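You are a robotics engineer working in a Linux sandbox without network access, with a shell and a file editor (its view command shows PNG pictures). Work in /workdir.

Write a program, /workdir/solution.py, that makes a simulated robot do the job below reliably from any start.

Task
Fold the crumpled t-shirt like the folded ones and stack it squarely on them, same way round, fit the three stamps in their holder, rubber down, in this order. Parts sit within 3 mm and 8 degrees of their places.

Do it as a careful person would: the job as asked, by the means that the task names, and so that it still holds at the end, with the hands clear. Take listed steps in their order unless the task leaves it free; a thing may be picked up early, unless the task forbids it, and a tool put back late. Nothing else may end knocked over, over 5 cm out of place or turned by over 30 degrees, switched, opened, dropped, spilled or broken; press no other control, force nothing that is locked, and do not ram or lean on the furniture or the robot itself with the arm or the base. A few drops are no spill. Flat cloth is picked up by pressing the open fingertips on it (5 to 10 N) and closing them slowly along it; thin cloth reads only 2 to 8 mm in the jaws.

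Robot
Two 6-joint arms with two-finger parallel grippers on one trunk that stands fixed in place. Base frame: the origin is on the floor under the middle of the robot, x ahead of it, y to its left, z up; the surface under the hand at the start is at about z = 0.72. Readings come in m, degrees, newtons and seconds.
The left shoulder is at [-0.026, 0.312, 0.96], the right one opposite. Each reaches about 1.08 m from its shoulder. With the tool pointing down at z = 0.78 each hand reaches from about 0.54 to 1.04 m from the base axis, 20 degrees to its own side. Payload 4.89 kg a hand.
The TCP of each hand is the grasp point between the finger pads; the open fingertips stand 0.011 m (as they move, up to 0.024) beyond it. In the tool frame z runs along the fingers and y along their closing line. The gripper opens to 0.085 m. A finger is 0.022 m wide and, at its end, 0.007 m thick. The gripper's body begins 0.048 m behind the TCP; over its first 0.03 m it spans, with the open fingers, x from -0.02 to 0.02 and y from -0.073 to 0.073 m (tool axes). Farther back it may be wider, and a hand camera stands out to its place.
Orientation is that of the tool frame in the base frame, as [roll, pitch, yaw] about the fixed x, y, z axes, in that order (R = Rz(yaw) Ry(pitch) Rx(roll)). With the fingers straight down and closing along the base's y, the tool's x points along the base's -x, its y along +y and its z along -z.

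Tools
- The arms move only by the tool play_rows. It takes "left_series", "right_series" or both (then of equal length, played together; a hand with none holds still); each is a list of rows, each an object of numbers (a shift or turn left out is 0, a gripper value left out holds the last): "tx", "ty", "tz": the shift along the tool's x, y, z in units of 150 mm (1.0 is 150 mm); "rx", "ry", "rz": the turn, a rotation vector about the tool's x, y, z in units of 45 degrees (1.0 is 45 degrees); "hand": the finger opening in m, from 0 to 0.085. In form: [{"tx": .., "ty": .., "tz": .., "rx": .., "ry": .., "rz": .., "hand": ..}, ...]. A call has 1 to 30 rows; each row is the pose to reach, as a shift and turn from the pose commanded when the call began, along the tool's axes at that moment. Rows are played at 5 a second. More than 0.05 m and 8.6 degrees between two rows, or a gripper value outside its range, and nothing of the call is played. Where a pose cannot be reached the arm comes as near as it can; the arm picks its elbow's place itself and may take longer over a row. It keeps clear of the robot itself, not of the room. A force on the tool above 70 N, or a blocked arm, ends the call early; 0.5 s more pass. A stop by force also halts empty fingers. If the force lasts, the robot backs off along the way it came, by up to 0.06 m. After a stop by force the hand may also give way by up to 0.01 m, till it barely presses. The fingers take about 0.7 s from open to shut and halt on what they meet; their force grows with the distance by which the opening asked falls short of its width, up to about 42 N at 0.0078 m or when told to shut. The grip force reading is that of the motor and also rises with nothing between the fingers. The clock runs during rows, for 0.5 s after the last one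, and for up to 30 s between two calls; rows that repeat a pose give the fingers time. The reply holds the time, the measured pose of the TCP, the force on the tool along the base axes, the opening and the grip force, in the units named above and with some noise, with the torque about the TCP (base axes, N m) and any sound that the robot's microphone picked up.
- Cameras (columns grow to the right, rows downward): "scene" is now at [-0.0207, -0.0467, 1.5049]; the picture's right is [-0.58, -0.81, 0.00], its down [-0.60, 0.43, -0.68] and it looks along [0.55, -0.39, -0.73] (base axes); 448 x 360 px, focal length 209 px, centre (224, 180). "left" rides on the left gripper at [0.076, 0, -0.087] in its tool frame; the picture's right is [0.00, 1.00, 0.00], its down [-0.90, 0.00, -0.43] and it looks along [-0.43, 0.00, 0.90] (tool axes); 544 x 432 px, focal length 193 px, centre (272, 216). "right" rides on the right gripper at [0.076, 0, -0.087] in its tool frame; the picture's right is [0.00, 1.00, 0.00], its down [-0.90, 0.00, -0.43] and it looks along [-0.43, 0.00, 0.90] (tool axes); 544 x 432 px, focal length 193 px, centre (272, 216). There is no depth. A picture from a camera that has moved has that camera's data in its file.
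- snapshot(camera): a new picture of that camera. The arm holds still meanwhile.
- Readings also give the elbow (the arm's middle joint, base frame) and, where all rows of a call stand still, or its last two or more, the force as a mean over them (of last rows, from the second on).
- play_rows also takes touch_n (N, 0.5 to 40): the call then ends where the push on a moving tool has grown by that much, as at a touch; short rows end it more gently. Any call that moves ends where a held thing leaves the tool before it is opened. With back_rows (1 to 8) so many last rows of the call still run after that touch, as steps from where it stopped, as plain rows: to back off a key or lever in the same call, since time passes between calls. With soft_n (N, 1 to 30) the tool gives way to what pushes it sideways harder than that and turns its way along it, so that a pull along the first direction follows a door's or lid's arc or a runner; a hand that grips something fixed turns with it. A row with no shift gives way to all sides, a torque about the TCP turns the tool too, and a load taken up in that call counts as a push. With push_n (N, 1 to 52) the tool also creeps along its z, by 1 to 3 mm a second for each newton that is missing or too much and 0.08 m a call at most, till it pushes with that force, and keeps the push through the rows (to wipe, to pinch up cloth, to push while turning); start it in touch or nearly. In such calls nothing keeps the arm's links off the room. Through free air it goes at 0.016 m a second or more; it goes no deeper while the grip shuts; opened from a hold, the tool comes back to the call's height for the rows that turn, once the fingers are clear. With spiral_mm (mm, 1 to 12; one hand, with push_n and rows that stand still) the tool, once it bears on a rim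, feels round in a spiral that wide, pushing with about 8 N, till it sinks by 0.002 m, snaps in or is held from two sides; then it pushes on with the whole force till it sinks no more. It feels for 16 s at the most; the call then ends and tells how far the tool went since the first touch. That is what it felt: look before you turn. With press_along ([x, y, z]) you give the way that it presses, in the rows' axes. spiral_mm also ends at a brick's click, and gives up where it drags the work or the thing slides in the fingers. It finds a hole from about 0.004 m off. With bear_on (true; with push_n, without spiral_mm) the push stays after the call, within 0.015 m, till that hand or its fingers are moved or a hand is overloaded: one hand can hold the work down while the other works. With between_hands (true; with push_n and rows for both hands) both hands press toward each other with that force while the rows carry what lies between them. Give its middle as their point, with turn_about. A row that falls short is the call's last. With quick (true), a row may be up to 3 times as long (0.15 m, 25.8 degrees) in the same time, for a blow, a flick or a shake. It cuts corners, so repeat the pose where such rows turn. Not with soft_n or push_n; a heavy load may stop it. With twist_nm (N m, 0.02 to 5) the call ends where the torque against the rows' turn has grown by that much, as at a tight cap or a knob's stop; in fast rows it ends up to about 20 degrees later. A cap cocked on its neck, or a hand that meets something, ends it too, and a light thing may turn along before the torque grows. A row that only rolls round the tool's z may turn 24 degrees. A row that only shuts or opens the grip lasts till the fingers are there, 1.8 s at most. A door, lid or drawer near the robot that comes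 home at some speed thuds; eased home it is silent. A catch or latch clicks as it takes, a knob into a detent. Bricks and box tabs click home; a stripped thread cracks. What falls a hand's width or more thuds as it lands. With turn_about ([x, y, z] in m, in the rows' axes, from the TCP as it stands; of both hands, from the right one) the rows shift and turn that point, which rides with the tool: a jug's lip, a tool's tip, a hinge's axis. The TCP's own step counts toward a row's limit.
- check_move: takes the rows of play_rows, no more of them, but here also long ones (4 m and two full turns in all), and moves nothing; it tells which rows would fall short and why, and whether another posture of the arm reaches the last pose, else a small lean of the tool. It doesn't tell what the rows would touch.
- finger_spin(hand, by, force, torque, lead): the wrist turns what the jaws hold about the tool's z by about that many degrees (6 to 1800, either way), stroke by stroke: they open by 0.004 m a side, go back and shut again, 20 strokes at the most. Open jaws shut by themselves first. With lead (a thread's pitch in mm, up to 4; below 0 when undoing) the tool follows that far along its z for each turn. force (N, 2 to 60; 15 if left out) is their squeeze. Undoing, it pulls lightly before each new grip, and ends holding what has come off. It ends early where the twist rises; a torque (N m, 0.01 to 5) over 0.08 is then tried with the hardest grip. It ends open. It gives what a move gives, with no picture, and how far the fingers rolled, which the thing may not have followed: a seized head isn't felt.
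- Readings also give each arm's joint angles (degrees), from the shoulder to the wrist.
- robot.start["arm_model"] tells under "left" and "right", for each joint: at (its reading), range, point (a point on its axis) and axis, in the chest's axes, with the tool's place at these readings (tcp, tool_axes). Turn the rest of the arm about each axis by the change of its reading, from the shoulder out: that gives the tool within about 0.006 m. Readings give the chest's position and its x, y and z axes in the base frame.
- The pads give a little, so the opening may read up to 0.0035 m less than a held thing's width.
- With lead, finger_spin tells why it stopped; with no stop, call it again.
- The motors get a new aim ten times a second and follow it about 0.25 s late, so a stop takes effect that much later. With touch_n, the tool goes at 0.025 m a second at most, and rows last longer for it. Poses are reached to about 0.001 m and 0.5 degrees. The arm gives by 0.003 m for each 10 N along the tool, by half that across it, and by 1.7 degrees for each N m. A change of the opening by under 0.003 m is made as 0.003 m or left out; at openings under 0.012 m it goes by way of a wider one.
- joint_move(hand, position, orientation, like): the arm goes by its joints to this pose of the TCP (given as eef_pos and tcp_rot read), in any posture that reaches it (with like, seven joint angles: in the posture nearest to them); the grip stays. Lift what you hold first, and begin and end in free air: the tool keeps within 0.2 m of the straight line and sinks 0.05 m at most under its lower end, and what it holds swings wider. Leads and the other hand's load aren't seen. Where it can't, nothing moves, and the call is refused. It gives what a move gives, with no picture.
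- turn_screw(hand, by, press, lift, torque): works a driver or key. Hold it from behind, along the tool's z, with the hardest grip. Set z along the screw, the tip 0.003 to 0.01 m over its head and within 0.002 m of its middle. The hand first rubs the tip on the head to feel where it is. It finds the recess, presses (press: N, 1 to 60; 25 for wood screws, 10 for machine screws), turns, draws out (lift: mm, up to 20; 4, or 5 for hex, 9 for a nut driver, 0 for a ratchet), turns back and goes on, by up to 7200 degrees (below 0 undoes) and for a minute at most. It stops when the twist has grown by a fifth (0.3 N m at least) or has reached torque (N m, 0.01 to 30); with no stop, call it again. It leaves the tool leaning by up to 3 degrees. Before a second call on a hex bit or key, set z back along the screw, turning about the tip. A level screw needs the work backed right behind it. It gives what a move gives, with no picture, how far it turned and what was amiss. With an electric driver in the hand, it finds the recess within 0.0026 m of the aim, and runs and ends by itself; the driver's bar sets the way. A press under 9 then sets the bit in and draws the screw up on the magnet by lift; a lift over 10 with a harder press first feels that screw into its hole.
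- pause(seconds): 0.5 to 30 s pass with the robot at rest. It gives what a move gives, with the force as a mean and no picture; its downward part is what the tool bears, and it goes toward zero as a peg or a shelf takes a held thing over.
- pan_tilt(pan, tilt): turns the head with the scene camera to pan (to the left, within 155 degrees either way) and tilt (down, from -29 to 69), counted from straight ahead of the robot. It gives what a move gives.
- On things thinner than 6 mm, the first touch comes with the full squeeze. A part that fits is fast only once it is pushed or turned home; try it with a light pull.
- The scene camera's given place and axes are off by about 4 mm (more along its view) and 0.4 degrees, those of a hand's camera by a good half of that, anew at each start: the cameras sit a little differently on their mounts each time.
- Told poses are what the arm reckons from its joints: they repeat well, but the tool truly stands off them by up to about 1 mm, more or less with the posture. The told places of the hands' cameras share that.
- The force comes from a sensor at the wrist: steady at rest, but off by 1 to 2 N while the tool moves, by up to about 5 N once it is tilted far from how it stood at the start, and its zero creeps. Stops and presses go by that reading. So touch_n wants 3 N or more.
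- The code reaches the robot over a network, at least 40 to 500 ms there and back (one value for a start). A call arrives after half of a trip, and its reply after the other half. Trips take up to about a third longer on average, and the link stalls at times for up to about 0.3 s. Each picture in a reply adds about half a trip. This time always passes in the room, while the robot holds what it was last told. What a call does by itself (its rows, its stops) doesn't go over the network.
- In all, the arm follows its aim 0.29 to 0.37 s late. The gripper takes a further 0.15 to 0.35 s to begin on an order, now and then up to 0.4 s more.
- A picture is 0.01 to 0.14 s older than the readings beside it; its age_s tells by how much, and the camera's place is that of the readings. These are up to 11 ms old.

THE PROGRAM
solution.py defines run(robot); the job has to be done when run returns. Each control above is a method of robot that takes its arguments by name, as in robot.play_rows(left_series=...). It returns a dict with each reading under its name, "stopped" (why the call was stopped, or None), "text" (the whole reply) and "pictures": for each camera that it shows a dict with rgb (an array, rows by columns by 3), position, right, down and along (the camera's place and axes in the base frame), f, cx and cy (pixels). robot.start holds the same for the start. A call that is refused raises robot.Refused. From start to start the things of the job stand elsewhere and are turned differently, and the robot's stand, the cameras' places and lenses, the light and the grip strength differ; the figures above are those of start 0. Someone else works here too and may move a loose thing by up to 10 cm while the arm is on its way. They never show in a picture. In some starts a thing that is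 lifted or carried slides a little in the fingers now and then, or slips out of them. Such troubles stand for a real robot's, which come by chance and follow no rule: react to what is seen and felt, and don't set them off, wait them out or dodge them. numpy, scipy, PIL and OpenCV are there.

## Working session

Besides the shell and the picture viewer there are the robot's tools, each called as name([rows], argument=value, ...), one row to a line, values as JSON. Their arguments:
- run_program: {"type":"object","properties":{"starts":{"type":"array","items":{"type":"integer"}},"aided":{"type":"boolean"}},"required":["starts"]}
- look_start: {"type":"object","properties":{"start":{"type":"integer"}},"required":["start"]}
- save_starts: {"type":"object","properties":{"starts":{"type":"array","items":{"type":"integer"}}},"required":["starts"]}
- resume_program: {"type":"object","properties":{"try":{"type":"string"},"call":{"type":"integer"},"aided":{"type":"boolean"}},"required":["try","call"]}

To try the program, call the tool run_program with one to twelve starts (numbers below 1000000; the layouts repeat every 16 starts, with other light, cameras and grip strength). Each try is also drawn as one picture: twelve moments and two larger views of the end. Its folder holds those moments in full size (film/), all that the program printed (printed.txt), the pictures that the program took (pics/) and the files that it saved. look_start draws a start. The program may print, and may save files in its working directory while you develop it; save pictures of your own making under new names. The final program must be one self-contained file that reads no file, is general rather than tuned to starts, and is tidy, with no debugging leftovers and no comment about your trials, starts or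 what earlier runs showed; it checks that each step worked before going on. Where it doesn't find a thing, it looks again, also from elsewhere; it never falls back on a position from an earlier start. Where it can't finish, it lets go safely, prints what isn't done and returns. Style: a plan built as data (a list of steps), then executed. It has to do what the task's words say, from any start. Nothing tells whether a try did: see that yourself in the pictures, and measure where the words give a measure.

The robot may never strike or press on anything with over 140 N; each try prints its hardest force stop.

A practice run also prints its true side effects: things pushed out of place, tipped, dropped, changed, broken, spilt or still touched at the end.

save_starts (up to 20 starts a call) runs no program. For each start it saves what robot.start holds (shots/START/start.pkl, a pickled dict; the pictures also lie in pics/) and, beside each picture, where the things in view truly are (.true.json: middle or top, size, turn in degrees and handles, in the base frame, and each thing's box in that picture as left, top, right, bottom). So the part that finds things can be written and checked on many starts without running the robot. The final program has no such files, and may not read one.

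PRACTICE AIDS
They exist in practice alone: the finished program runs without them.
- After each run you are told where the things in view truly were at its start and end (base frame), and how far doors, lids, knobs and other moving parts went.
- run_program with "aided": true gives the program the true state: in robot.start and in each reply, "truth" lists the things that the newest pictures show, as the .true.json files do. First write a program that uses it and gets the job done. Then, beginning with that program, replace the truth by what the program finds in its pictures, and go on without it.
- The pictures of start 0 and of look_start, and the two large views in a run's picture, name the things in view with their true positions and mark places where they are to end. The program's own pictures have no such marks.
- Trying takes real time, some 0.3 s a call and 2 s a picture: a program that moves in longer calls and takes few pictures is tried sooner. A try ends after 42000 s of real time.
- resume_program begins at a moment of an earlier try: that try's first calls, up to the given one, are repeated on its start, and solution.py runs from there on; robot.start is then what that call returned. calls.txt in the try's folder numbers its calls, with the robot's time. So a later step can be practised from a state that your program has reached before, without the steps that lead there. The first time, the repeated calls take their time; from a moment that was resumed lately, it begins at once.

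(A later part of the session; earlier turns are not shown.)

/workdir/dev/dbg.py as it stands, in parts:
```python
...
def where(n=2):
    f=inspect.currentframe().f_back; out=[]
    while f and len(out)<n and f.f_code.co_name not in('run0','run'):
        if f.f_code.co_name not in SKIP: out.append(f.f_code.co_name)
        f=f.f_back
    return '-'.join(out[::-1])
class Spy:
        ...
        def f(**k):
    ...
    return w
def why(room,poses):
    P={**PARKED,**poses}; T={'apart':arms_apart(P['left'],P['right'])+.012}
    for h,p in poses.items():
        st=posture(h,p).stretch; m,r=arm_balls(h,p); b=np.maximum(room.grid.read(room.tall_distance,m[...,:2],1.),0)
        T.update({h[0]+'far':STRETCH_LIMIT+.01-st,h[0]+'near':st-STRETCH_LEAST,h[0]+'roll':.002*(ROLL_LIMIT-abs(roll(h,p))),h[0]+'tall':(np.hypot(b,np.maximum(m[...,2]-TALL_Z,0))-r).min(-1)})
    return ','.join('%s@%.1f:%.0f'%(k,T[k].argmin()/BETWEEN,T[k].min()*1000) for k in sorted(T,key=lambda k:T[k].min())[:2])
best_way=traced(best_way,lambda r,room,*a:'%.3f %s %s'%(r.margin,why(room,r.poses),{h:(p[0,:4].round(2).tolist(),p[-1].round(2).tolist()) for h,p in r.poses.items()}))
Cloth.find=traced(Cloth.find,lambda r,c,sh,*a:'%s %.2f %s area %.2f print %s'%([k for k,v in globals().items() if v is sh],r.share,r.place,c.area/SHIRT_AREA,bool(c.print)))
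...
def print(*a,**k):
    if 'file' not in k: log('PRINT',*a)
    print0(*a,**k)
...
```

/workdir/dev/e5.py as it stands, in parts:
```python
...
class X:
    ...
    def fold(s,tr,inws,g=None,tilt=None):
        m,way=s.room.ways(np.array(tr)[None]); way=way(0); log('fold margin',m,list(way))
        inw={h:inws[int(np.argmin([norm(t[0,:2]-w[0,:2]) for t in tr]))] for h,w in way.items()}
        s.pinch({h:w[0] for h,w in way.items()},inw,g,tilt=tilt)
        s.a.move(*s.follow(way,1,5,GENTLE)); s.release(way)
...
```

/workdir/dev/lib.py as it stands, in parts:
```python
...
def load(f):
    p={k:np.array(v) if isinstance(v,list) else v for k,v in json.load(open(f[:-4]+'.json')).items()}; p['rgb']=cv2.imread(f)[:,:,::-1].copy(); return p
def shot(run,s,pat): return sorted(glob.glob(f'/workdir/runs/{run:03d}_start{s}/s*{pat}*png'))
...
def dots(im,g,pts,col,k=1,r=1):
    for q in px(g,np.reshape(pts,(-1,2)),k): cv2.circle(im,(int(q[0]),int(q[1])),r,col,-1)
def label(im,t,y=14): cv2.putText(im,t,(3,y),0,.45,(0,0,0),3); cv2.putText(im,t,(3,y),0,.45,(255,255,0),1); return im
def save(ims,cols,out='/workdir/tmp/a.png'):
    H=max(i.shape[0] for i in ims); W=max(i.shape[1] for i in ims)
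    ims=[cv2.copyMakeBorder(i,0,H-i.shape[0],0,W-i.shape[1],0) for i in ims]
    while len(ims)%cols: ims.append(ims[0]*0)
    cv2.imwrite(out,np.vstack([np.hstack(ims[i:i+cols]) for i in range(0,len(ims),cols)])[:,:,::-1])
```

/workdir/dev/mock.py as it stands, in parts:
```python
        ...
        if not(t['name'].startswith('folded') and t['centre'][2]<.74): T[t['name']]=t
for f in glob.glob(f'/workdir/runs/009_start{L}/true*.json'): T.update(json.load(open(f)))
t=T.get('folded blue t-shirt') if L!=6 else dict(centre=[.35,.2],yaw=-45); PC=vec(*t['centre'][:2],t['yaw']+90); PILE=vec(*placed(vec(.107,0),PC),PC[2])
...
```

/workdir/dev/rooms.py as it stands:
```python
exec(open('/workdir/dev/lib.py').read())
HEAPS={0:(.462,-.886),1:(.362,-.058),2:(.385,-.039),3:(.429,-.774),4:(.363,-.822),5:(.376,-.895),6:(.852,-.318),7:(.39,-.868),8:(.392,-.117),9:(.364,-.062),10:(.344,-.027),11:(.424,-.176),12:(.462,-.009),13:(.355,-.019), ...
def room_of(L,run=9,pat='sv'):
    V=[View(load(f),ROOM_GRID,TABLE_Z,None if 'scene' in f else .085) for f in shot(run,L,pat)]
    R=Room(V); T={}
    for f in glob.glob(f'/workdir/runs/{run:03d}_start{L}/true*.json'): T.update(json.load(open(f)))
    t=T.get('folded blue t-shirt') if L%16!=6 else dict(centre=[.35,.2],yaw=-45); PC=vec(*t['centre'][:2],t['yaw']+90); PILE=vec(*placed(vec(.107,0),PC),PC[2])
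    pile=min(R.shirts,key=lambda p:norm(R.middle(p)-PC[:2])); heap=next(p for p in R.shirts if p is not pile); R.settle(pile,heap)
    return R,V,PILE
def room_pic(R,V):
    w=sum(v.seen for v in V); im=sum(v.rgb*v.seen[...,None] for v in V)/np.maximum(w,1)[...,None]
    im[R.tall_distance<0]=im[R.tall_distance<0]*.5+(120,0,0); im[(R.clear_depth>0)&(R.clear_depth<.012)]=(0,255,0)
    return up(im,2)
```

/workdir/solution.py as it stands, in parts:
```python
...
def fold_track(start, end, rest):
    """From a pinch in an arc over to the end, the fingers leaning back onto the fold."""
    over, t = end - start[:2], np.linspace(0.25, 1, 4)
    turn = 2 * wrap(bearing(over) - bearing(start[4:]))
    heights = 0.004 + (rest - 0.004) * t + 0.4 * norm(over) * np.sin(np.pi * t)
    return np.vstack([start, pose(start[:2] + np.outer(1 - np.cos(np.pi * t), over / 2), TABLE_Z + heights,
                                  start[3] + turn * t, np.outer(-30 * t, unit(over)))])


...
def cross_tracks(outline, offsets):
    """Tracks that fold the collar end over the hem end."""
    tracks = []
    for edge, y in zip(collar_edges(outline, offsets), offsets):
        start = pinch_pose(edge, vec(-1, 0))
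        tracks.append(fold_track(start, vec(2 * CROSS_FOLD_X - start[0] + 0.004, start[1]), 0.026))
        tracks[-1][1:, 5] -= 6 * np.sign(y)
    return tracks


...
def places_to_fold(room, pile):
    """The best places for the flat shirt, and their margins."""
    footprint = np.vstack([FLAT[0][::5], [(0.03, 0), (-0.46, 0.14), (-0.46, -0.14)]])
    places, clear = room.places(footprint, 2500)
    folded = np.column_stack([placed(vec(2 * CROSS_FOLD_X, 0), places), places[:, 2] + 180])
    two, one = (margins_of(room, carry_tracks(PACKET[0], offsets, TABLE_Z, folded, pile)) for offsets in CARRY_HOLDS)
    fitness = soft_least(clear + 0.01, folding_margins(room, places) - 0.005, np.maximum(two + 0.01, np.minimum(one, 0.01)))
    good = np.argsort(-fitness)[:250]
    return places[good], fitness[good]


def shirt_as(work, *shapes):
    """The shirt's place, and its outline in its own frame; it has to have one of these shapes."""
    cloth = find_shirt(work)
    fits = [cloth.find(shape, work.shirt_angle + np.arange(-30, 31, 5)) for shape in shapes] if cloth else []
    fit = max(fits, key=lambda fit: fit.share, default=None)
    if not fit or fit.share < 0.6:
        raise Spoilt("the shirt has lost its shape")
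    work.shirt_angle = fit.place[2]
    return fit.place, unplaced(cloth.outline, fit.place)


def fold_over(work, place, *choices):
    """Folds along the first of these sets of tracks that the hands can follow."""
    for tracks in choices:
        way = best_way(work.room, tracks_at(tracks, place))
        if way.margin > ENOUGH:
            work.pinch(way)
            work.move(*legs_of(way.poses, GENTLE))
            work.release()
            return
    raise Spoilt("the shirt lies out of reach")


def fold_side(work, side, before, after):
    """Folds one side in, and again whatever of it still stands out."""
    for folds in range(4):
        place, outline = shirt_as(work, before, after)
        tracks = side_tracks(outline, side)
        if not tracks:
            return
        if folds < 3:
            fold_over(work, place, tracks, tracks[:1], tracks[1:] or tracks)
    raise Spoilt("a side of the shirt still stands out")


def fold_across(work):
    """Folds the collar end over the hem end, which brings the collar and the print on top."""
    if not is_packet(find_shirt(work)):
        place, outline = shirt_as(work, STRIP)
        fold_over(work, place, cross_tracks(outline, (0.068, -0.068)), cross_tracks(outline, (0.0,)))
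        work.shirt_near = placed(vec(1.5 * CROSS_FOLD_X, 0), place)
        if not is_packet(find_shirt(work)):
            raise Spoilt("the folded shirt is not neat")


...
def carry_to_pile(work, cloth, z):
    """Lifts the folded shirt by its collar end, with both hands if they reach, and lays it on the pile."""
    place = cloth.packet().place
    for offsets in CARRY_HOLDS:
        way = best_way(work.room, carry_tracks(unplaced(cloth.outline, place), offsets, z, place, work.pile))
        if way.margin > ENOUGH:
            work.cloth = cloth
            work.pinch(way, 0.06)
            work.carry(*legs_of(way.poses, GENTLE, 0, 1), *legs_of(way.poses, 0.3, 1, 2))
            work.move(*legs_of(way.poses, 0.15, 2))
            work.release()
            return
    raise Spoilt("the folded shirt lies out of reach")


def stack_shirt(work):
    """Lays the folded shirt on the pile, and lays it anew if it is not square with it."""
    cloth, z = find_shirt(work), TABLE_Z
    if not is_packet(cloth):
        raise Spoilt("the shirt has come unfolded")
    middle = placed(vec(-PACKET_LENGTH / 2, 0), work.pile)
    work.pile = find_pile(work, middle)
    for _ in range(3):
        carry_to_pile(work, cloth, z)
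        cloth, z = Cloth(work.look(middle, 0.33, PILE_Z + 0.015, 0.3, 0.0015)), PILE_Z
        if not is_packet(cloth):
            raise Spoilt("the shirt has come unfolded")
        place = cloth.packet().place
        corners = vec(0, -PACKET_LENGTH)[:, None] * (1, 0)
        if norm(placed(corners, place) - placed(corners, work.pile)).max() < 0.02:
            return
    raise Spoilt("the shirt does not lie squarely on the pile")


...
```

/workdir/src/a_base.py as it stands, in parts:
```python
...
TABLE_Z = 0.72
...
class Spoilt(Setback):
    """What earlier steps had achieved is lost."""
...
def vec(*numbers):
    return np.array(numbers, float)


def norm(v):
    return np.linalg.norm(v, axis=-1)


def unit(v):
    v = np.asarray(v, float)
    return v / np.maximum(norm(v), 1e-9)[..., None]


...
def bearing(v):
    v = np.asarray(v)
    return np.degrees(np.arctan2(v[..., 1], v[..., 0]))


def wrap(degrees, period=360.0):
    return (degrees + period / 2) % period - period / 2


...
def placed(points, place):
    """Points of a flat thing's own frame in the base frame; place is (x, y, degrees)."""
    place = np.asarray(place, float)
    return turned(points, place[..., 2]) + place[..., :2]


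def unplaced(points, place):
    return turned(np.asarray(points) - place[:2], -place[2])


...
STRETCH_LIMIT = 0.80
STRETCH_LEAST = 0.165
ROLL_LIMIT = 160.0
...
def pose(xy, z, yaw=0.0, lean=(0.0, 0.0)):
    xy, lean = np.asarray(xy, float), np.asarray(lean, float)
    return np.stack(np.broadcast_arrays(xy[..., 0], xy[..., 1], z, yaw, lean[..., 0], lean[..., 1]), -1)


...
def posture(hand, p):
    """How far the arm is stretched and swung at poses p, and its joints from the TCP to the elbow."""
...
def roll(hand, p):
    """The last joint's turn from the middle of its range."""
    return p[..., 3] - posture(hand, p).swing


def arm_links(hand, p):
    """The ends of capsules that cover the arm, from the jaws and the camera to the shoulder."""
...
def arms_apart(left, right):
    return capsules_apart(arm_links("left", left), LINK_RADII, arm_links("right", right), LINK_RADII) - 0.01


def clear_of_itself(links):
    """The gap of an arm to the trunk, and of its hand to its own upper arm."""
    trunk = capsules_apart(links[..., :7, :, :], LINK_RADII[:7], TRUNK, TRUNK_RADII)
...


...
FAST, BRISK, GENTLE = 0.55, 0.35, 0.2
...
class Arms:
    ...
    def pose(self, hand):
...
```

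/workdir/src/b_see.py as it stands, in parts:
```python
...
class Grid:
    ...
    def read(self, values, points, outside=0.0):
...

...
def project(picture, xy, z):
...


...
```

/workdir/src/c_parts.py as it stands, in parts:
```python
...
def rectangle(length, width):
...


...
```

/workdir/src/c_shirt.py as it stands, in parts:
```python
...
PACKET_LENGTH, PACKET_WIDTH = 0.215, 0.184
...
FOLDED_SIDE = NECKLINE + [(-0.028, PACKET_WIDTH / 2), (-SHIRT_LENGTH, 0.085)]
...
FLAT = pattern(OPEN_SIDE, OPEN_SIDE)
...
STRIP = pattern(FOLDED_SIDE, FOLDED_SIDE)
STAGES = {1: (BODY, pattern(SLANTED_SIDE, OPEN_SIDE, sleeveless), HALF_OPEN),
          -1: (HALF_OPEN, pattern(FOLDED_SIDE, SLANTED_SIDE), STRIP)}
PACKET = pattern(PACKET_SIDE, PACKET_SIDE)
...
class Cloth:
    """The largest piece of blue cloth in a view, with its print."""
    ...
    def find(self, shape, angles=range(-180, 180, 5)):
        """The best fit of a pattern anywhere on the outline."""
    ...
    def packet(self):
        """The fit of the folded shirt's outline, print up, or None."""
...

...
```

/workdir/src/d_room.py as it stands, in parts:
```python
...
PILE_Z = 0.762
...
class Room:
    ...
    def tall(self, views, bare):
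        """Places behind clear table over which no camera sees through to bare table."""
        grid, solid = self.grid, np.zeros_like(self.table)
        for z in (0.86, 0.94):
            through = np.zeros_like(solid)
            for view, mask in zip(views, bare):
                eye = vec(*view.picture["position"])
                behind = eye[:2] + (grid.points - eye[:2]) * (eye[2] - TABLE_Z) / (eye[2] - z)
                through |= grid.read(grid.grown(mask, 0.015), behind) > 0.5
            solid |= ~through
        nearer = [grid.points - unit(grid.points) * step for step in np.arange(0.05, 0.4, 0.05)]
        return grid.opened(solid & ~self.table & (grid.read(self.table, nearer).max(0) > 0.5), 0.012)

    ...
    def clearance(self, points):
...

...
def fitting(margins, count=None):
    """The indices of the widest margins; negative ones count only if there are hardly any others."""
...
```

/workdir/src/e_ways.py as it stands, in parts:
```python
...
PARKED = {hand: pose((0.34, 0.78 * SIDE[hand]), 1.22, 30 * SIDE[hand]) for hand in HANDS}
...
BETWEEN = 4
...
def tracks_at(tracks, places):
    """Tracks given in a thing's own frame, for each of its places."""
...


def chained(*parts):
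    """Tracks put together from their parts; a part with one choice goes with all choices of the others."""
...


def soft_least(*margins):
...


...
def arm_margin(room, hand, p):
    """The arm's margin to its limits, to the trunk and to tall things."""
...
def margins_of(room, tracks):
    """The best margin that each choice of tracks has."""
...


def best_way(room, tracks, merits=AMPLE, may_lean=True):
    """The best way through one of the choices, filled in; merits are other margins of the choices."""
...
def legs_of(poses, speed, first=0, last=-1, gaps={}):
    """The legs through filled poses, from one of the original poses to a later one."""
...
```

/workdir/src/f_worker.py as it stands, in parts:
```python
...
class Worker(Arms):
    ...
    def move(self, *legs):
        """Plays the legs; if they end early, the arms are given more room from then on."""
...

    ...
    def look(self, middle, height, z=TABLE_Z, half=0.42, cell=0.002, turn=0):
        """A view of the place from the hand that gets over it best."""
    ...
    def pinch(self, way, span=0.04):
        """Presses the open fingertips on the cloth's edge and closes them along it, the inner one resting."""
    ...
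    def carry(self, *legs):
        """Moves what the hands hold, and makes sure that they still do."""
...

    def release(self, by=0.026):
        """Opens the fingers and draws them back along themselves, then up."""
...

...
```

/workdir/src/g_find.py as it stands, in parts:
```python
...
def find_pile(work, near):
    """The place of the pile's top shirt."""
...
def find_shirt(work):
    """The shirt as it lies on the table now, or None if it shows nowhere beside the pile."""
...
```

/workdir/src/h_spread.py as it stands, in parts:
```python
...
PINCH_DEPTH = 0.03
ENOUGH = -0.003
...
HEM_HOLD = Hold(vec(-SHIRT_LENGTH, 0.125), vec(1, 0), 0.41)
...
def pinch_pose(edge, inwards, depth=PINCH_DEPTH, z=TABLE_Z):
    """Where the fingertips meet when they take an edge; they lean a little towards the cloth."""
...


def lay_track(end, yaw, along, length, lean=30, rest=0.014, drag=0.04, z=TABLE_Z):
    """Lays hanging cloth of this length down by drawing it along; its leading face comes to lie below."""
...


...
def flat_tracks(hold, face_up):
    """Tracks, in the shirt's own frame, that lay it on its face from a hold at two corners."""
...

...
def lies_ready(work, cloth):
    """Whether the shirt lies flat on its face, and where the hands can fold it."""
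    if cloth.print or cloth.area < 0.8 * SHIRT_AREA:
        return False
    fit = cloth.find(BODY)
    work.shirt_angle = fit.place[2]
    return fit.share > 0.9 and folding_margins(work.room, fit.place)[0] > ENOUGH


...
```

```bash
cd /workdir; sed -i 's/return fit.share > 0.9 and folding_margins/return fit.share > 0.95 and folding_margins/' src/h_spread.py; cat > src/i_fold.py <<'E'


# ---------------------------------------------------------------- steps: folding and stacking

CROSS_FOLD_X = -0.226
CROSS_HOLDS = ((0.068, -0.068), (0.076, -0.076))
CARRY_DEPTH, CARRY_SPAN, CARRY_REST = 0.05, 0.065, 0.02


def fold_track(start, end, rest):
    """From a pinch in an arc over to the end, the fingers leaning back onto the fold."""
    over, t = end - start[:2], np.linspace(0.25, 1, 4)
    turn = 2 * wrap(bearing(over) - bearing(start[4:]))
    heights = 0.004 + (rest - 0.004) * t + 0.4 * norm(over) * np.sin(np.pi * t)
    return np.vstack([start, pose(start[:2] + np.outer(1 - np.cos(np.pi * t), over / 2), TABLE_Z + heights,
                                  start[3] + turn * t, np.outer(-30 * t, unit(over)))])


def side_tracks(outline, side):
    """Tracks that fold in the sleeve and the hem's corner where these stand out on this side, the longer first."""
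    x, y = outline[:, 0], side * outline[:, 1]
    line = np.interp(x, *np.transpose(FOLDED_SIDE[:-3:-1]))
    tracks = []
    for beyond in sorted((np.where(zone, y - line, -1) for zone in (x > -0.25, x < -0.38)), key=np.max, reverse=True):
        if beyond.max() > 0.013:
            edge_x = x[beyond > beyond.max() - 0.02].mean()
            i = np.argmax(beyond - 10 * abs(x - edge_x) - (beyond < beyond.max() - 0.03))
            start = pinch_pose(outline[i], vec(0, -side), min(PINCH_DEPTH, 0.005 + beyond[i] / 2))
            end_y = min(2 * line[i] - side * start[1] + 0.004, side * start[1] - 0.03)
            tracks.append(fold_track(start, vec(min(x[i], -0.1), side * end_y), 0.018))
    return tracks


def collar_edge(outline, y):
    """The point of an outline's collar end that lies so far from its middle line."""
    return outline[np.argmin(abs(outline[:, 1] - y) + (outline[:, 0] < -0.1))]


def cross_tracks(outline, offsets):
    """Tracks that fold the collar end over the hem end."""
    tracks = []
    for y in offsets:
        start = pinch_pose(collar_edge(outline, y), vec(-1, 0))
        tracks.append(fold_track(start, vec(2 * CROSS_FOLD_X - start[0] + 0.004, start[1]), 0.026))
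        tracks[-1][1:, 5] -= 6 * np.sign(y)
    return tracks


def carry_tracks(outline, z, places, pile):
    """Tracks that lift the folded shirt by its collar and lay it on the pile, for each of its places."""
    start = pinch_pose(collar_edge(outline, 0.0), vec(-1, 0), CARRY_DEPTH, z)
    lift = pose(start[:2] - (0.12, 0), PILE_Z + 0.26, start[3])
    lay = lay_track(start[:2] + (0.02, 0), start[3], vec(1, 0), 0.18, 25, CARRY_REST, 0.01, PILE_Z)
    lay[:2, 4] -= 15
    return chained(tracks_at([[start, lift]], places), tracks_at([lay], pile))


def folding_margins(room, places):
    """The margins for all folds at each place; one hand will do for the sides, but two are better."""
    margins = [margins_of(room, tracks_at(cross_tracks(STRIP[0], CROSS_HOLDS[0]), places))]
    for tracks in (side_tracks(FLAT[0], side) for side in (1, -1)):
        singly = np.min([margins_of(room, tracks_at([track], places)) for track in tracks], 0)
        margins.append(np.maximum(margins_of(room, tracks_at(tracks, places)), np.minimum(singly, 0.025)))
    return np.min(margins, 0)


def places_to_fold(room, pile):
    """The best places for the flat shirt, and their margins."""
    side = np.array([(0.025, 0.05), (-0.1, 0.235), (-0.2, 0.21), (-0.22, 0.175), (-0.46, 0.165)])
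    places, clear = room.places(np.vstack([side, side[::-1] * (1, -1)]), 2500)
    fitness = soft_least(clear + 0.02, margins_of(room, tracks_at(flat_tracks(HEM_HOLD, True), places)))
    good = fitting(fitness, 1200)
    places, fitness = places[good], fitness[good]
    folded = np.column_stack([placed(vec(2 * CROSS_FOLD_X, 0), places), places[:, 2] + 180])
    carrying = margins_of(room, carry_tracks(PACKET[0], TABLE_Z, folded, pile))
    fitness = soft_least(fitness, folding_margins(room, places) - 0.005, carrying)
    good = fitting(fitness, 150)
    return places[good], fitness[good]


def shirt_as(work, *shapes):
    """The shirt's place, and its outline in its own frame; it has to have one of these shapes."""
    cloth = find_shirt(work)
    fits = [cloth.find(shape, work.shirt_angle + np.arange(-20, 21, 5)) for shape in shapes] if cloth else []
    fit = max(fits, key=lambda fit: fit.share, default=None)
    if not fit or fit.share < 0.6:
        raise Spoilt("the shirt has lost its shape")
    work.shirt_angle = fit.place[2]
    return fit.place, unplaced(cloth.outline, fit.place)


def fold_over(work, place, *choices):
    """Folds along the first of these sets of tracks for which the arms have room, or else the roomiest."""
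    ways = []
    for tracks in choices:
        ways.append(best_way(work.room, tracks_at(tracks, place)))
        if ways[-1].margin > work.leeway - 0.015:
            break
    way = max(ways, key=lambda way: way.margin)
    if way.margin < ENOUGH - 0.005:
        raise Spoilt("the shirt lies out of reach")
    work.pinch(way)
    work.move(*legs_of(way.poses, GENTLE))
    work.release()


def fold_side(work, side):
    """Folds one side in, and again whatever of it still stands out."""
    for folds_left in range(4, -1, -1):
        place, outline = shirt_as(work, *STAGES[side])
        tracks = side_tracks(outline, side)
        if not tracks:
            return
        if folds_left:
            fold_over(work, place, tracks, tracks[:1])
    raise Spoilt("a side of the shirt still stands out")


def fold_across(work):
    """Folds the collar end over the hem end, which brings the collar and the print on top."""
    if not is_packet(find_shirt(work)):
        place, outline = shirt_as(work, STRIP)
        fold_over(work, place, *(cross_tracks(outline, offsets) for offsets in CROSS_HOLDS))
        work.shirt_near = placed(vec(1.5 * CROSS_FOLD_X, 0), place)
        if not is_packet(find_shirt(work)):
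            raise Spoilt("the folded shirt is not neat")


def is_packet(cloth):
    fit = cloth and cloth.packet()
    return bool(fit) and fit.share > 0.8 and 0.03 < cloth.area < 0.047


def stack_seen(work):
    return Cloth(work.look(placed(vec(-PACKET_LENGTH / 2, 0), work.pile), 0.33, PILE_Z + 0.015, 0.3, 0.0015))


def carry_to_pile(work, cloth, z):
    """Lifts the folded shirt by its collar and lays it on the pile."""
    place = cloth.packet().place
    way = best_way(work.room, carry_tracks(unplaced(cloth.outline, place), z, place, work.pile))
    if way.margin < ENOUGH:
        raise Spoilt("the folded shirt lies out of reach")
    work.cloth = cloth
    work.pinch(way, CARRY_SPAN)
    work.carry(*legs_of(way.poses, GENTLE, 0, 1), *legs_of(way.poses, 0.3, 1, 2))
    work.move(*legs_of(way.poses, 0.15, 2))
    work.release()


def stack_shirt(work):
    """Lays the folded shirt on the pile, and lays it anew if it is not square with it."""
    cloth, z = find_shirt(work), TABLE_Z
    if not is_packet(cloth):
        raise Spoilt("the shirt has come unfolded")
    work.pile = find_pile(work, placed(vec(-PACKET_LENGTH / 2, 0), work.pile))
    for _ in range(3):
        carry_to_pile(work, cloth, z)
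        cloth, z = stack_seen(work), PILE_Z
        if not is_packet(cloth):
            raise Spoilt("the shirt has come unfolded")
        place = cloth.packet().place
        corners = vec(0, -PACKET_LENGTH)[:, None] * (1, 0)
        if norm(placed(corners, place) - placed(corners, work.pile)).max() < 0.02:
            return
    raise Spoilt("the shirt does not lie squarely on the pile")
E
cat > tmp/t.py <<'E'
exec(open('/workdir/dev/rooms.py').read())
ims=[]
for L in [0,1,4,6,8,9,10,13,14]:
    R,V,PILE=room_of(L); t=time.time()
    places,fit=places_to_fold(R,PILE); t=time.time()-t
    folds = side_tracks(FLAT[0], 1), side_tracks(FLAT[0], -1), cross_tracks(STRIP[0], (0.068, -0.068))
    F=np.array([margins_of(R, tracks_at(tracks, places)) for tracks in folds])
    print(L,len(places),fit[[0,len(fit)//2,-1]],places[0].round(2),F[:,0],'angles',dict(Counter(places[:40,2].astype(int).tolist())),'t %.1f'%t)
    im=room_pic(R,V)
    for i,col in ((len(places)//2,(0,0,255)),(min(10,len(places)-1),(255,128,0)),(0,(255,255,0))): dots(im,R.grid,placed(FLAT[0],places[i]),col,2)
    ims.append(label(im,str(L)))
save(ims,3)
E
python tmp/t.py
```

```text
0 41 [0.0131 0.0057 0.0001] [   0.39    0.18 -150.  ] [ 0.0392 -0.0017  0.0241] angles {-150: 14, -160: 6, -140: 7, -130: 6, -120: 4, -110: 2, -170: 1} t 2.5
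1 42 [-0.0042 -0.0112 -0.014 ] [   0.3    -0.02 -150.  ] [0.014  0.0049 0.0105] angles {-150: 11, -120: 8, -130: 6, -140: 10, -110: 5} t 1.9
4 18 [ 0.0084  0.0022 -0.0015] [   0.39    0.21 -150.  ] [ 0.0199 -0.0319  0.0202] angles {-150: 9, -160: 3, -140: 4, -130: 1, -120: 1} t 2.2
6 1 [-0.0256 -0.0256 -0.0256] [  0.62   0.14 120.  ] [ 0.04   -0.0214 -0.0017] angles {120: 1} t 0.6
8 6 [ 0.0008 -0.0054 -0.0062] [   0.33   -0.05 -150.  ] [0.0253 0.0232 0.0155] angles {-150: 6} t 0.8
9 1 [-0.0348 -0.0348 -0.0348] [   0.38    0.12 -130.  ] [-0.2    -0.0296  0.0251] angles {-130: 1} t 0.4
10 9 [-0.0175 -0.024  -0.0272] [   0.41   -0.02 -120.  ] [-0.2    -0.0881 -0.0095] angles {-120: 3, -110: 4, -150: 2} t 0.8
13 6 [-0.0309 -0.0347 -0.0381] [   0.27   -0.02 -140.  ] [-0.005  -0.0211 -0.0166] angles {-140: 1, -160: 2, -90: 1, -150: 2} t 0.5
14 2 [-0.007  -0.0117 -0.0117] [   0.44   -0.   -110.  ] [-0.2    -0.0192  0.0112] angles {-110: 1, -120: 1} t 0.6
```

```bash
cd /workdir; cat > tmp/t.py <<'E'
exec(open('/workdir/dev/rooms.py').read())
ims=[]
for L in [1,6,9,10,13,14]:
    R,V,PILE=room_of(L); t=time.time()
    side = np.array([(0.015, 0.05), (-0.1, 0.235), (-0.2, 0.2), (-0.2, 0.16), (-0.435, 0.155)])
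    R.clear_depth+=.012
    places, clear = R.places(np.vstack([side, side[::-1] * (1, -1)]), 2500); clear=clear-.012
    lay=margins_of(R, tracks_at(flat_tracks(HEM_HOLD, True), places))
    cross=margins_of(R, tracks_at(cross_tracks(STRIP[0], CROSS_HOLDS[0]), places))
    S=[[margins_of(R, tracks_at([t], places)) for t in side_tracks(FLAT[0], s)]+[margins_of(R, tracks_at(side_tracks(FLAT[0], s), places))] for s in (1,-1)]
    folded = np.column_stack([placed(vec(2 * CROSS_FOLD_X, 0), places), places[:, 2] + 180]); carrying = margins_of(R, carry_tracks(PACKET[0], TABLE_Z, folded, PILE))
    M=np.array([clear+.01,lay,cross,S[0][0],S[0][1],S[1][0],S[1][1],carrying]); f=M.min(0); print(L,len(places),'clear lay cross sl+ hem+ sl- hem- carry | two')
    seen=set()
    for i in np.argsort(-f):
        a=int(places[i,2])//20
        if a in seen: continue
        seen.add(a); print('   ',places[i].round(2),(M[:,i]*1000).astype(int),int(S[0][2][i]*1000),int(S[1][2][i]*1000))
        if len(seen)>=5: break
    R.clear_depth-=.012; im=room_pic(R,V)[100:300,150:500]; im=room_pic(R,V); dots(im,R.grid,placed(FLAT[0],places[f.argmax()]),(255,255,0),2)
    ims.append(label(cv2.resize(im[40:,100:450],None,fx=1.8,fy=1.8),str(L)))
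save(ims,3)
E
python tmp/t.py
```

```text
1 2500 clear lay cross sl+ hem+ sl- hem- carry | two
    [   0.46   -0.01 -120.  ] [21 26 14 50 15 31 18  6] -200 -200
    [   0.3    -0.01 -150.  ] [34  6  7 12 50  5 51 37] 11 6
    [   0.41   -0.   -130.  ] [45 25 20  9  2 11 46 21] -200 -33
    [   0.45   -0.05 -100.  ] [ 23  34 -10  50  48  -6  14   5] -200 -35
    [   0.25    0.09 -170.  ] [ 27 -10 -11  32  51   0  51  37] 26 11
6 1566 clear lay cross sl+ hem+ sl- hem- carry | two
    [  0.59   0.11 120.  ] [ 1 26  2 50 50 28 13 43] 45 10
    [  0.47   0.06 170.  ] [-1  8 17 51 25 51  6 -8] 22 -35
    [  0.67   0.13 110.  ] [  6   7 -17  40  50 -14  -4  42] 37 -18
    [   0.45    0.03 -180.  ] [  0 -22  -1  51  29  51 -18  11] 14 -18
    [   0.6   -0.2 -110. ] [  0  11 -25  50  12  50  32  38] 11 17
9 1513 clear lay cross sl+ hem+ sl- hem- carry | two
    [   0.45    0.03 -100.  ] [ 1 29 -6 50 50 -9 11 -7] -200 -200
    [   0.46    0.04 -110.  ] [  3  24  -9  46  31 -11  50   1] -200 -200
    [   0.28   -0.03 -140.  ] [ 14 -18  -4 -19  50 -16  50  24] -19 -15
    [   0.25    0.   -150.  ] [ 23 -20 -19  27  30 -19  51  40] 15 -15
    [  0.55   0.01 -80.  ] [  0   0 -23  11  50  49 -16  -7] -200 -37
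10 2500 clear lay cross sl+ hem+ sl- hem- carry | two
    [   0.4    -0.03 -120.  ] [ 9 26  0  5 13 -5 50  1] -89 -76
    [   0.27    0.04 -160.  ] [  1 -12 -11   1  49   0  51  47] 0 6
    [   0.23    0.12 -180.  ] [ 13  -9 -17  30 -11   8  49  47] -12 19
    [   0.45    0.03 -100.  ] [ -1  29 -17  34   1  -9  11 -17] -9 -21
    [  0.52  -0.03 -80.  ] [ 15 -19 -20  -3  41  22 -18 -22] -11 -200
13 1253 clear lay cross sl+ hem+ sl- hem- carry | two
    [   0.45   -0.02 -100.  ] [ 4 34 -8 25 50 -6  8 -7] -200 -200
    [   0.44    0.02 -110.  ] [ -1  29  -2  23  50 -12  50  -2] -200 -91
    [   0.25    0.   -150.  ] [ 15 -20 -20  34  23 -19  51  40] 12 -15
    [  0.55  -0.   -80.  ] [  0  -3 -23  13  50  49  -9  -7] -33 -200
    [   0.28   -0.03 -140.  ] [ 19 -24  -8 -11  50 -16  50  24] -12 -15
14 2081 clear lay cross sl+ hem+ sl- hem- carry | two
    [   0.41   -0.06 -120.  ] [ 5 36 15  4 39 29 50 12] -89 -27
    [   0.29   -0.03 -150.  ] [10  8 16 12 50  3 50 12] 11 3
    [   0.46    0.01 -100.  ] [ 9 30 -3 50 13  9 26 12] -3 6
    [   0.35   -0.02 -130.  ] [ 0 37 22 -6 50 -4 50 12] -73 -4
    [  0.57  -0.07 -80.  ] [  1  -1 -12  -4  47  50  20  12] -8 -8
```

```bash
cd /workdir; python - <<'E'
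import re
s=open('dev/dbg.py').read()
a=s.index('def why'); b=s.index('best_way=traced')
s=s[:a]+'''def why(room,poses):
    P={**PARKED,**poses}; T={'apart':arms_apart(P['left'],P['right'])}
    for h,p in poses.items():
        st=posture(h,p).stretch; m=arm_margin(room,h,p)
        T.update({h[0]+'far':STRETCH_LIMIT+.01-st,h[0]+'near':st-STRETCH_LEAST,h[0]+'roll':.002*(ROLL_LIMIT-abs(roll(h,p))),h[0]+'self':clear_of_itself(arm_links(h,p)),h[0]+'tall':np.where(m<arm_margin(None,h,p),m,1.)})
    return ','.join('%s@%.1f:%.0f'%(k,T[k].argmin()/BETWEEN,T[k].min()*1000) for k in sorted(T,key=lambda k:T[k].min())[:2])
'''+s[b:]
open('dev/dbg.py','w').write(s)
E
cat > tmp/t.py <<'E'
exec(open('/workdir/dev/rooms.py').read())
s=open('dev/dbg.py').read(); exec(s[s.index('def why'):s.index('best_way=traced')])
ims=[]
for L in (9,13,1):
    R,V,PILE=room_of(L)
    T={}
    for f in glob.glob(f'/workdir/runs/009_start{L}/true*.json'): T.update(json.load(open(f)))
    if L==9: print([(k,t['centre'],t.get('size'),t.get('yaw')) for k,t in T.items() if 'shirt' not in k and 'stamp' not in k])
    im=room_pic(R,V)
    for k,t in T.items():
        if 'size' in t: dots(im,R.grid,placed(rectangle(*t['size'][:2])[0],(*t['centre'][:2],t['yaw'])),(0,0,255),2,0)
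    ims.append(cv2.resize(im[40:,100:450],None,fx=1.8,fy=1.8))
    if L==1: continue
    for pl in [(.45,.02,-100),(.4,0,-120),(.28,-.03,-140),(.25,0,-150),(.26,.12,180),(.68,.2,0),(.65,.29,40)]:
        pl=vec(*pl); out=[]
        folded = np.append(placed(vec(2 * CROSS_FOLD_X, 0), pl), pl[2] + 180)
        for n,tr in dict(lay=tracks_at(flat_tracks(HEM_HOLD, True),pl),cross=tracks_at(cross_tracks(STRIP[0], CROSS_HOLDS[0]),pl),slp=tracks_at(side_tracks(FLAT[0],1)[:1],pl),slm=tracks_at(side_tracks(FLAT[0],-1)[:1],pl),carry=carry_tracks(PACKET[0], TABLE_Z, folded, PILE)).items():
            w=best_way(R,tr); out.append(n+' '+why(R,w.poses).split(',')[0])
        print(L,pl,'clear %.0f'%(1000*R.clearance(placed(FLAT[0],pl)).min()),' '.join(out))
save(ims,3)
E
python tmp/t.py
```

```text
[('gift crate leaflet', [0.641, -0.23, 0.853], [0.42, 0.193, 0.265], 90.0), ('gift crate', [0.935, 0.59, 0.741], [0.248, 0.291, 0.042], 90.0), ('red towel', [0.924, 0.194, 0.745], None, None)]
9 [   0.45    0.02 -100.  ] clear -27 lay rfar@2.0:35 cross rtall@0.2:0 slp ltall@0.0:75 slm lself@0.0:21 carry lroll@2.0:-7
9 [   0.4    0.  -120. ] clear -23 lay rfar@2.0:31 cross rtall@0.2:18 slp ltall@0.0:-32 slm lnear@0.0:4 carry lroll@1.0:8
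9 [   0.28   -0.03 -140.  ] clear 4 lay rtall@2.8:-20 cross rtall@4.0:-17 slp ltall@0.0:-2 slm rself@0.0:-3 carry lroll@1.0:25
9 [   0.25    0.   -150.  ] clear 16 lay rtall@2.8:-27 cross rtall@4.0:-18 slp lnear@4.0:37 slm rself@0.0:-7 carry lroll@1.0:43
9 [  0.26   0.12 180.  ] clear -20 lay apart@1.0:-100 cross rtall@4.0:-36 slp lnear@4.0:66 slm lnear@0.0:44 carry ltall@0.0:37
9 [0.68 0.2  0.  ] clear -29 lay lnear@2.5:-143 cross apart@0.5:-96 slp ltall@4.0:42 slm ltall@0.0:4 carry lnear@0.0:14
9 [ 0.65  0.29 40.  ] clear 17 lay rfar@0.0:-168 cross rtall@0.5:-9 slp ltall@4.0:57 slm ltall@0.0:16 carry lself@0.0:97
13 [   0.45    0.02 -100.  ] clear -30 lay rfar@2.0:35 cross apart@0.0:0 slp ltall@0.0:67 slm lself@0.0:21 carry lroll@2.0:-7
13 [   0.4    0.  -120. ] clear -28 lay rtall@2.5:28 cross rtall@0.5:13 slp ltall@0.0:-33 slm lnear@0.0:4 carry lroll@1.0:8
13 [   0.28   -0.03 -140.  ] clear 12 lay rtall@2.8:-25 cross rtall@4.0:-23 slp ltall@0.0:2 slm rself@0.0:-3 carry lroll@1.0:25
13 [   0.25    0.   -150.  ] clear 14 lay rtall@2.8:-27 cross rtall@4.0:-19 slp lnear@4.0:37 slm rself@0.0:-7 carry lroll@1.0:43
13 [  0.26   0.12 180.  ] clear -22 lay rtall@3.0:-45 cross rtall@4.0:-32 slp lnear@4.0:66 slm lnear@0.0:44 carry ltall@0.0:30
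13 [0.68 0.2  0.  ] clear -9 lay lnear@2.5:-143 cross apart@0.5:-96 slp ltall@4.0:36 slm ltall@0.0:-1 carry lnear@0.0:14
13 [ 0.65  0.29 40.  ] clear 22 lay rfar@0.0:-168 cross rtall@0.2:-12 slp ltall@4.0:49 slm ltall@0.0:9 carry lself@0.0:97
```

View /workdir/tmp/a.png

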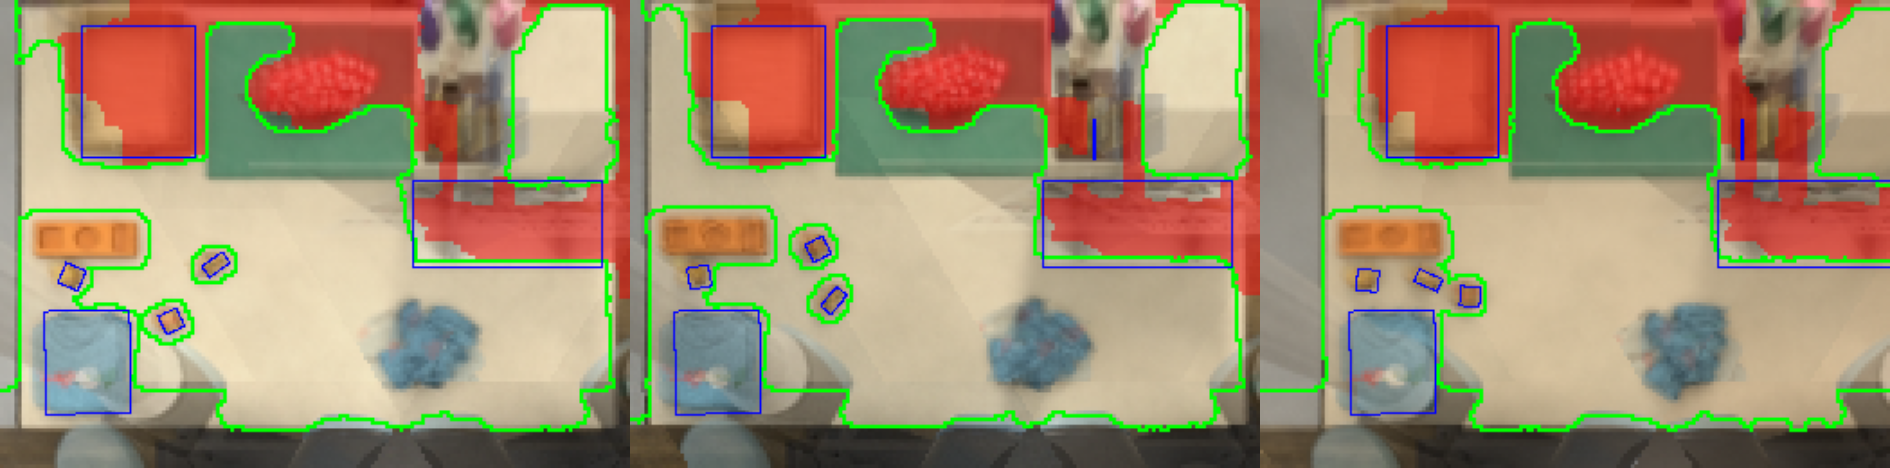

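```bash
cd /workdir; cat > tmp/t.py <<'E'
exec(open('/workdir/dev/rooms.py').read())
ims=[]
for f in shot(9,9,'sv'):
    p=load(f); im=cv2.resize(p['rgb'],None,fx=2,fy=2)
    B=np.array([(.641+a*.0965,-.23+b*.21) for a,b in ((1,1),(1,-1),(-1,-1),(-1,1))])
    for z,col in ((.72,(0,0,255)),(.985,(255,0,0))):
        cv2.polylines(im,[(np.stack(project(p,B,z),-1)*2+1).clip(-3000,3000).astype('i4')],True,col,1)
    c=(np.stack(project(p,vec(.6,-.12)[None],.88),-1)[0]*2).astype(int)
    if 0<c[0]<im.shape[1] and 0<c[1]<im.shape[0]: ims.append(cv2.getRectSubPix(im,(480,420),(float(c[0]),float(c[1]))))
save(ims,4)
E
python tmp/t.py
```

```text
(no output)
```

View /workdir/tmp/a.png

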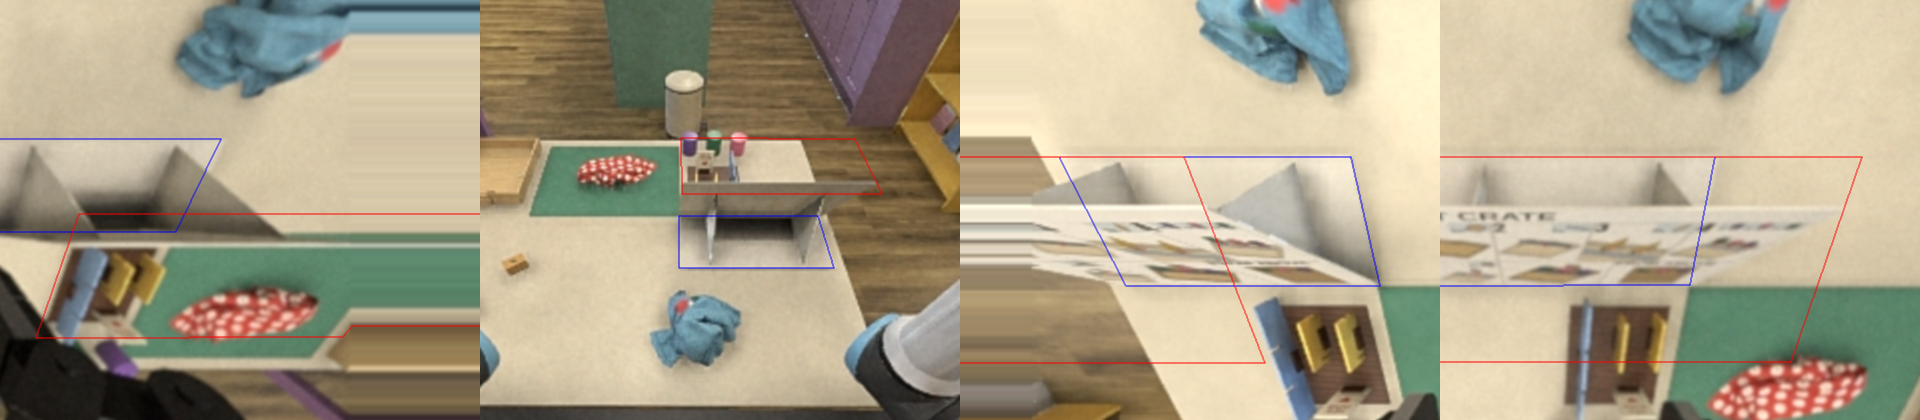

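```bash
cd /workdir; sed -i 's/for z in (0.86, 0.94):/for z in np.arange(0.86, TALL_Z, 0.02):/' src/d_room.py; cat > tmp/t.py <<'E'
exec(open('/workdir/dev/rooms.py').read())
ims=[]
for L,run,pat in [(9,9,'sv'),(13,9,'sv'),(1,9,'sv'),(14,9,'sv'),(0,9,'sv'),(6,9,'sv'),(13,12,'survey-view'),(10,12,'survey-view'),(1,12,'survey-view'),(0,12,'survey-view'),(4,12,'survey-view'),(6,12,'survey-view')]:
    if run==12: pat='survey.'
    R,V,PILE=room_of(L,run,pat)
    T={}
    for f in glob.glob(f'/workdir/runs/{run:03d}_start{L}/true*.json'): T.update(json.load(open(f)))
    t=T['gift crate leaflet']; pl=(*t['centre'][:2],t['yaw']-90)
    top=placed([(-.053,y) for y in np.linspace(-.21,.21,22)],pl)
    im=room_pic(R,V); dots(im,R.grid,top,(0,0,255),2,1); d=R.grid.read(R.tall_distance,top); print(L,run,(d*1000).astype(int)[::-1][:14:2])
    ims.append(label(im,str(L)))
save(ims,3)
E
python tmp/t.py
```

```text
9 9 [ 13  -4  -4 -12 -28 -28 -28]
13 9 [  7   4   4 -12 -20 -20 -20]
1 9 [ 10  -4  -5 -20 -21 -20 -20]
14 9 [ 10   4  -5 -28 -28 -28 -28]Traceback (most recent call last):
  File "/workdir/tmp/t.py", line 8, in <module>
    t=T['gift crate leaflet']; pl=(*t['centre'][:2],t['yaw']-90)
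      ~^^^^^^^^^^^^^^^^^^^^^^
KeyError: 'gift crate leaflet'
```

```bash
cd /workdir; sed -i "s/    t=T\['gift crate leaflet'\];/    if 'gift crate leaflet' not in T: continue\n    t=T['gift crate leaflet'];/" tmp/t.py; python tmp/t.py | tail -8
```

```text
13 9 [  7   4   4 -12 -20 -20 -20]
1 9 [ 10  -4  -5 -20 -21 -20 -20]
14 9 [ 10   4  -5 -28 -28 -28 -28]
13 12 [  4  -4 -12 -20 -20 -20 -20]
10 12 [ 32   3  -7  -3 -10 -18 -26]
1 12 [ 15   0 -21 -26 -20 -20 -20]
0 12 [ -6 -29 -29 -22 -22 -22 -23]
6 12 [  9 -25 -34 -34 -34 -34 -34]
```

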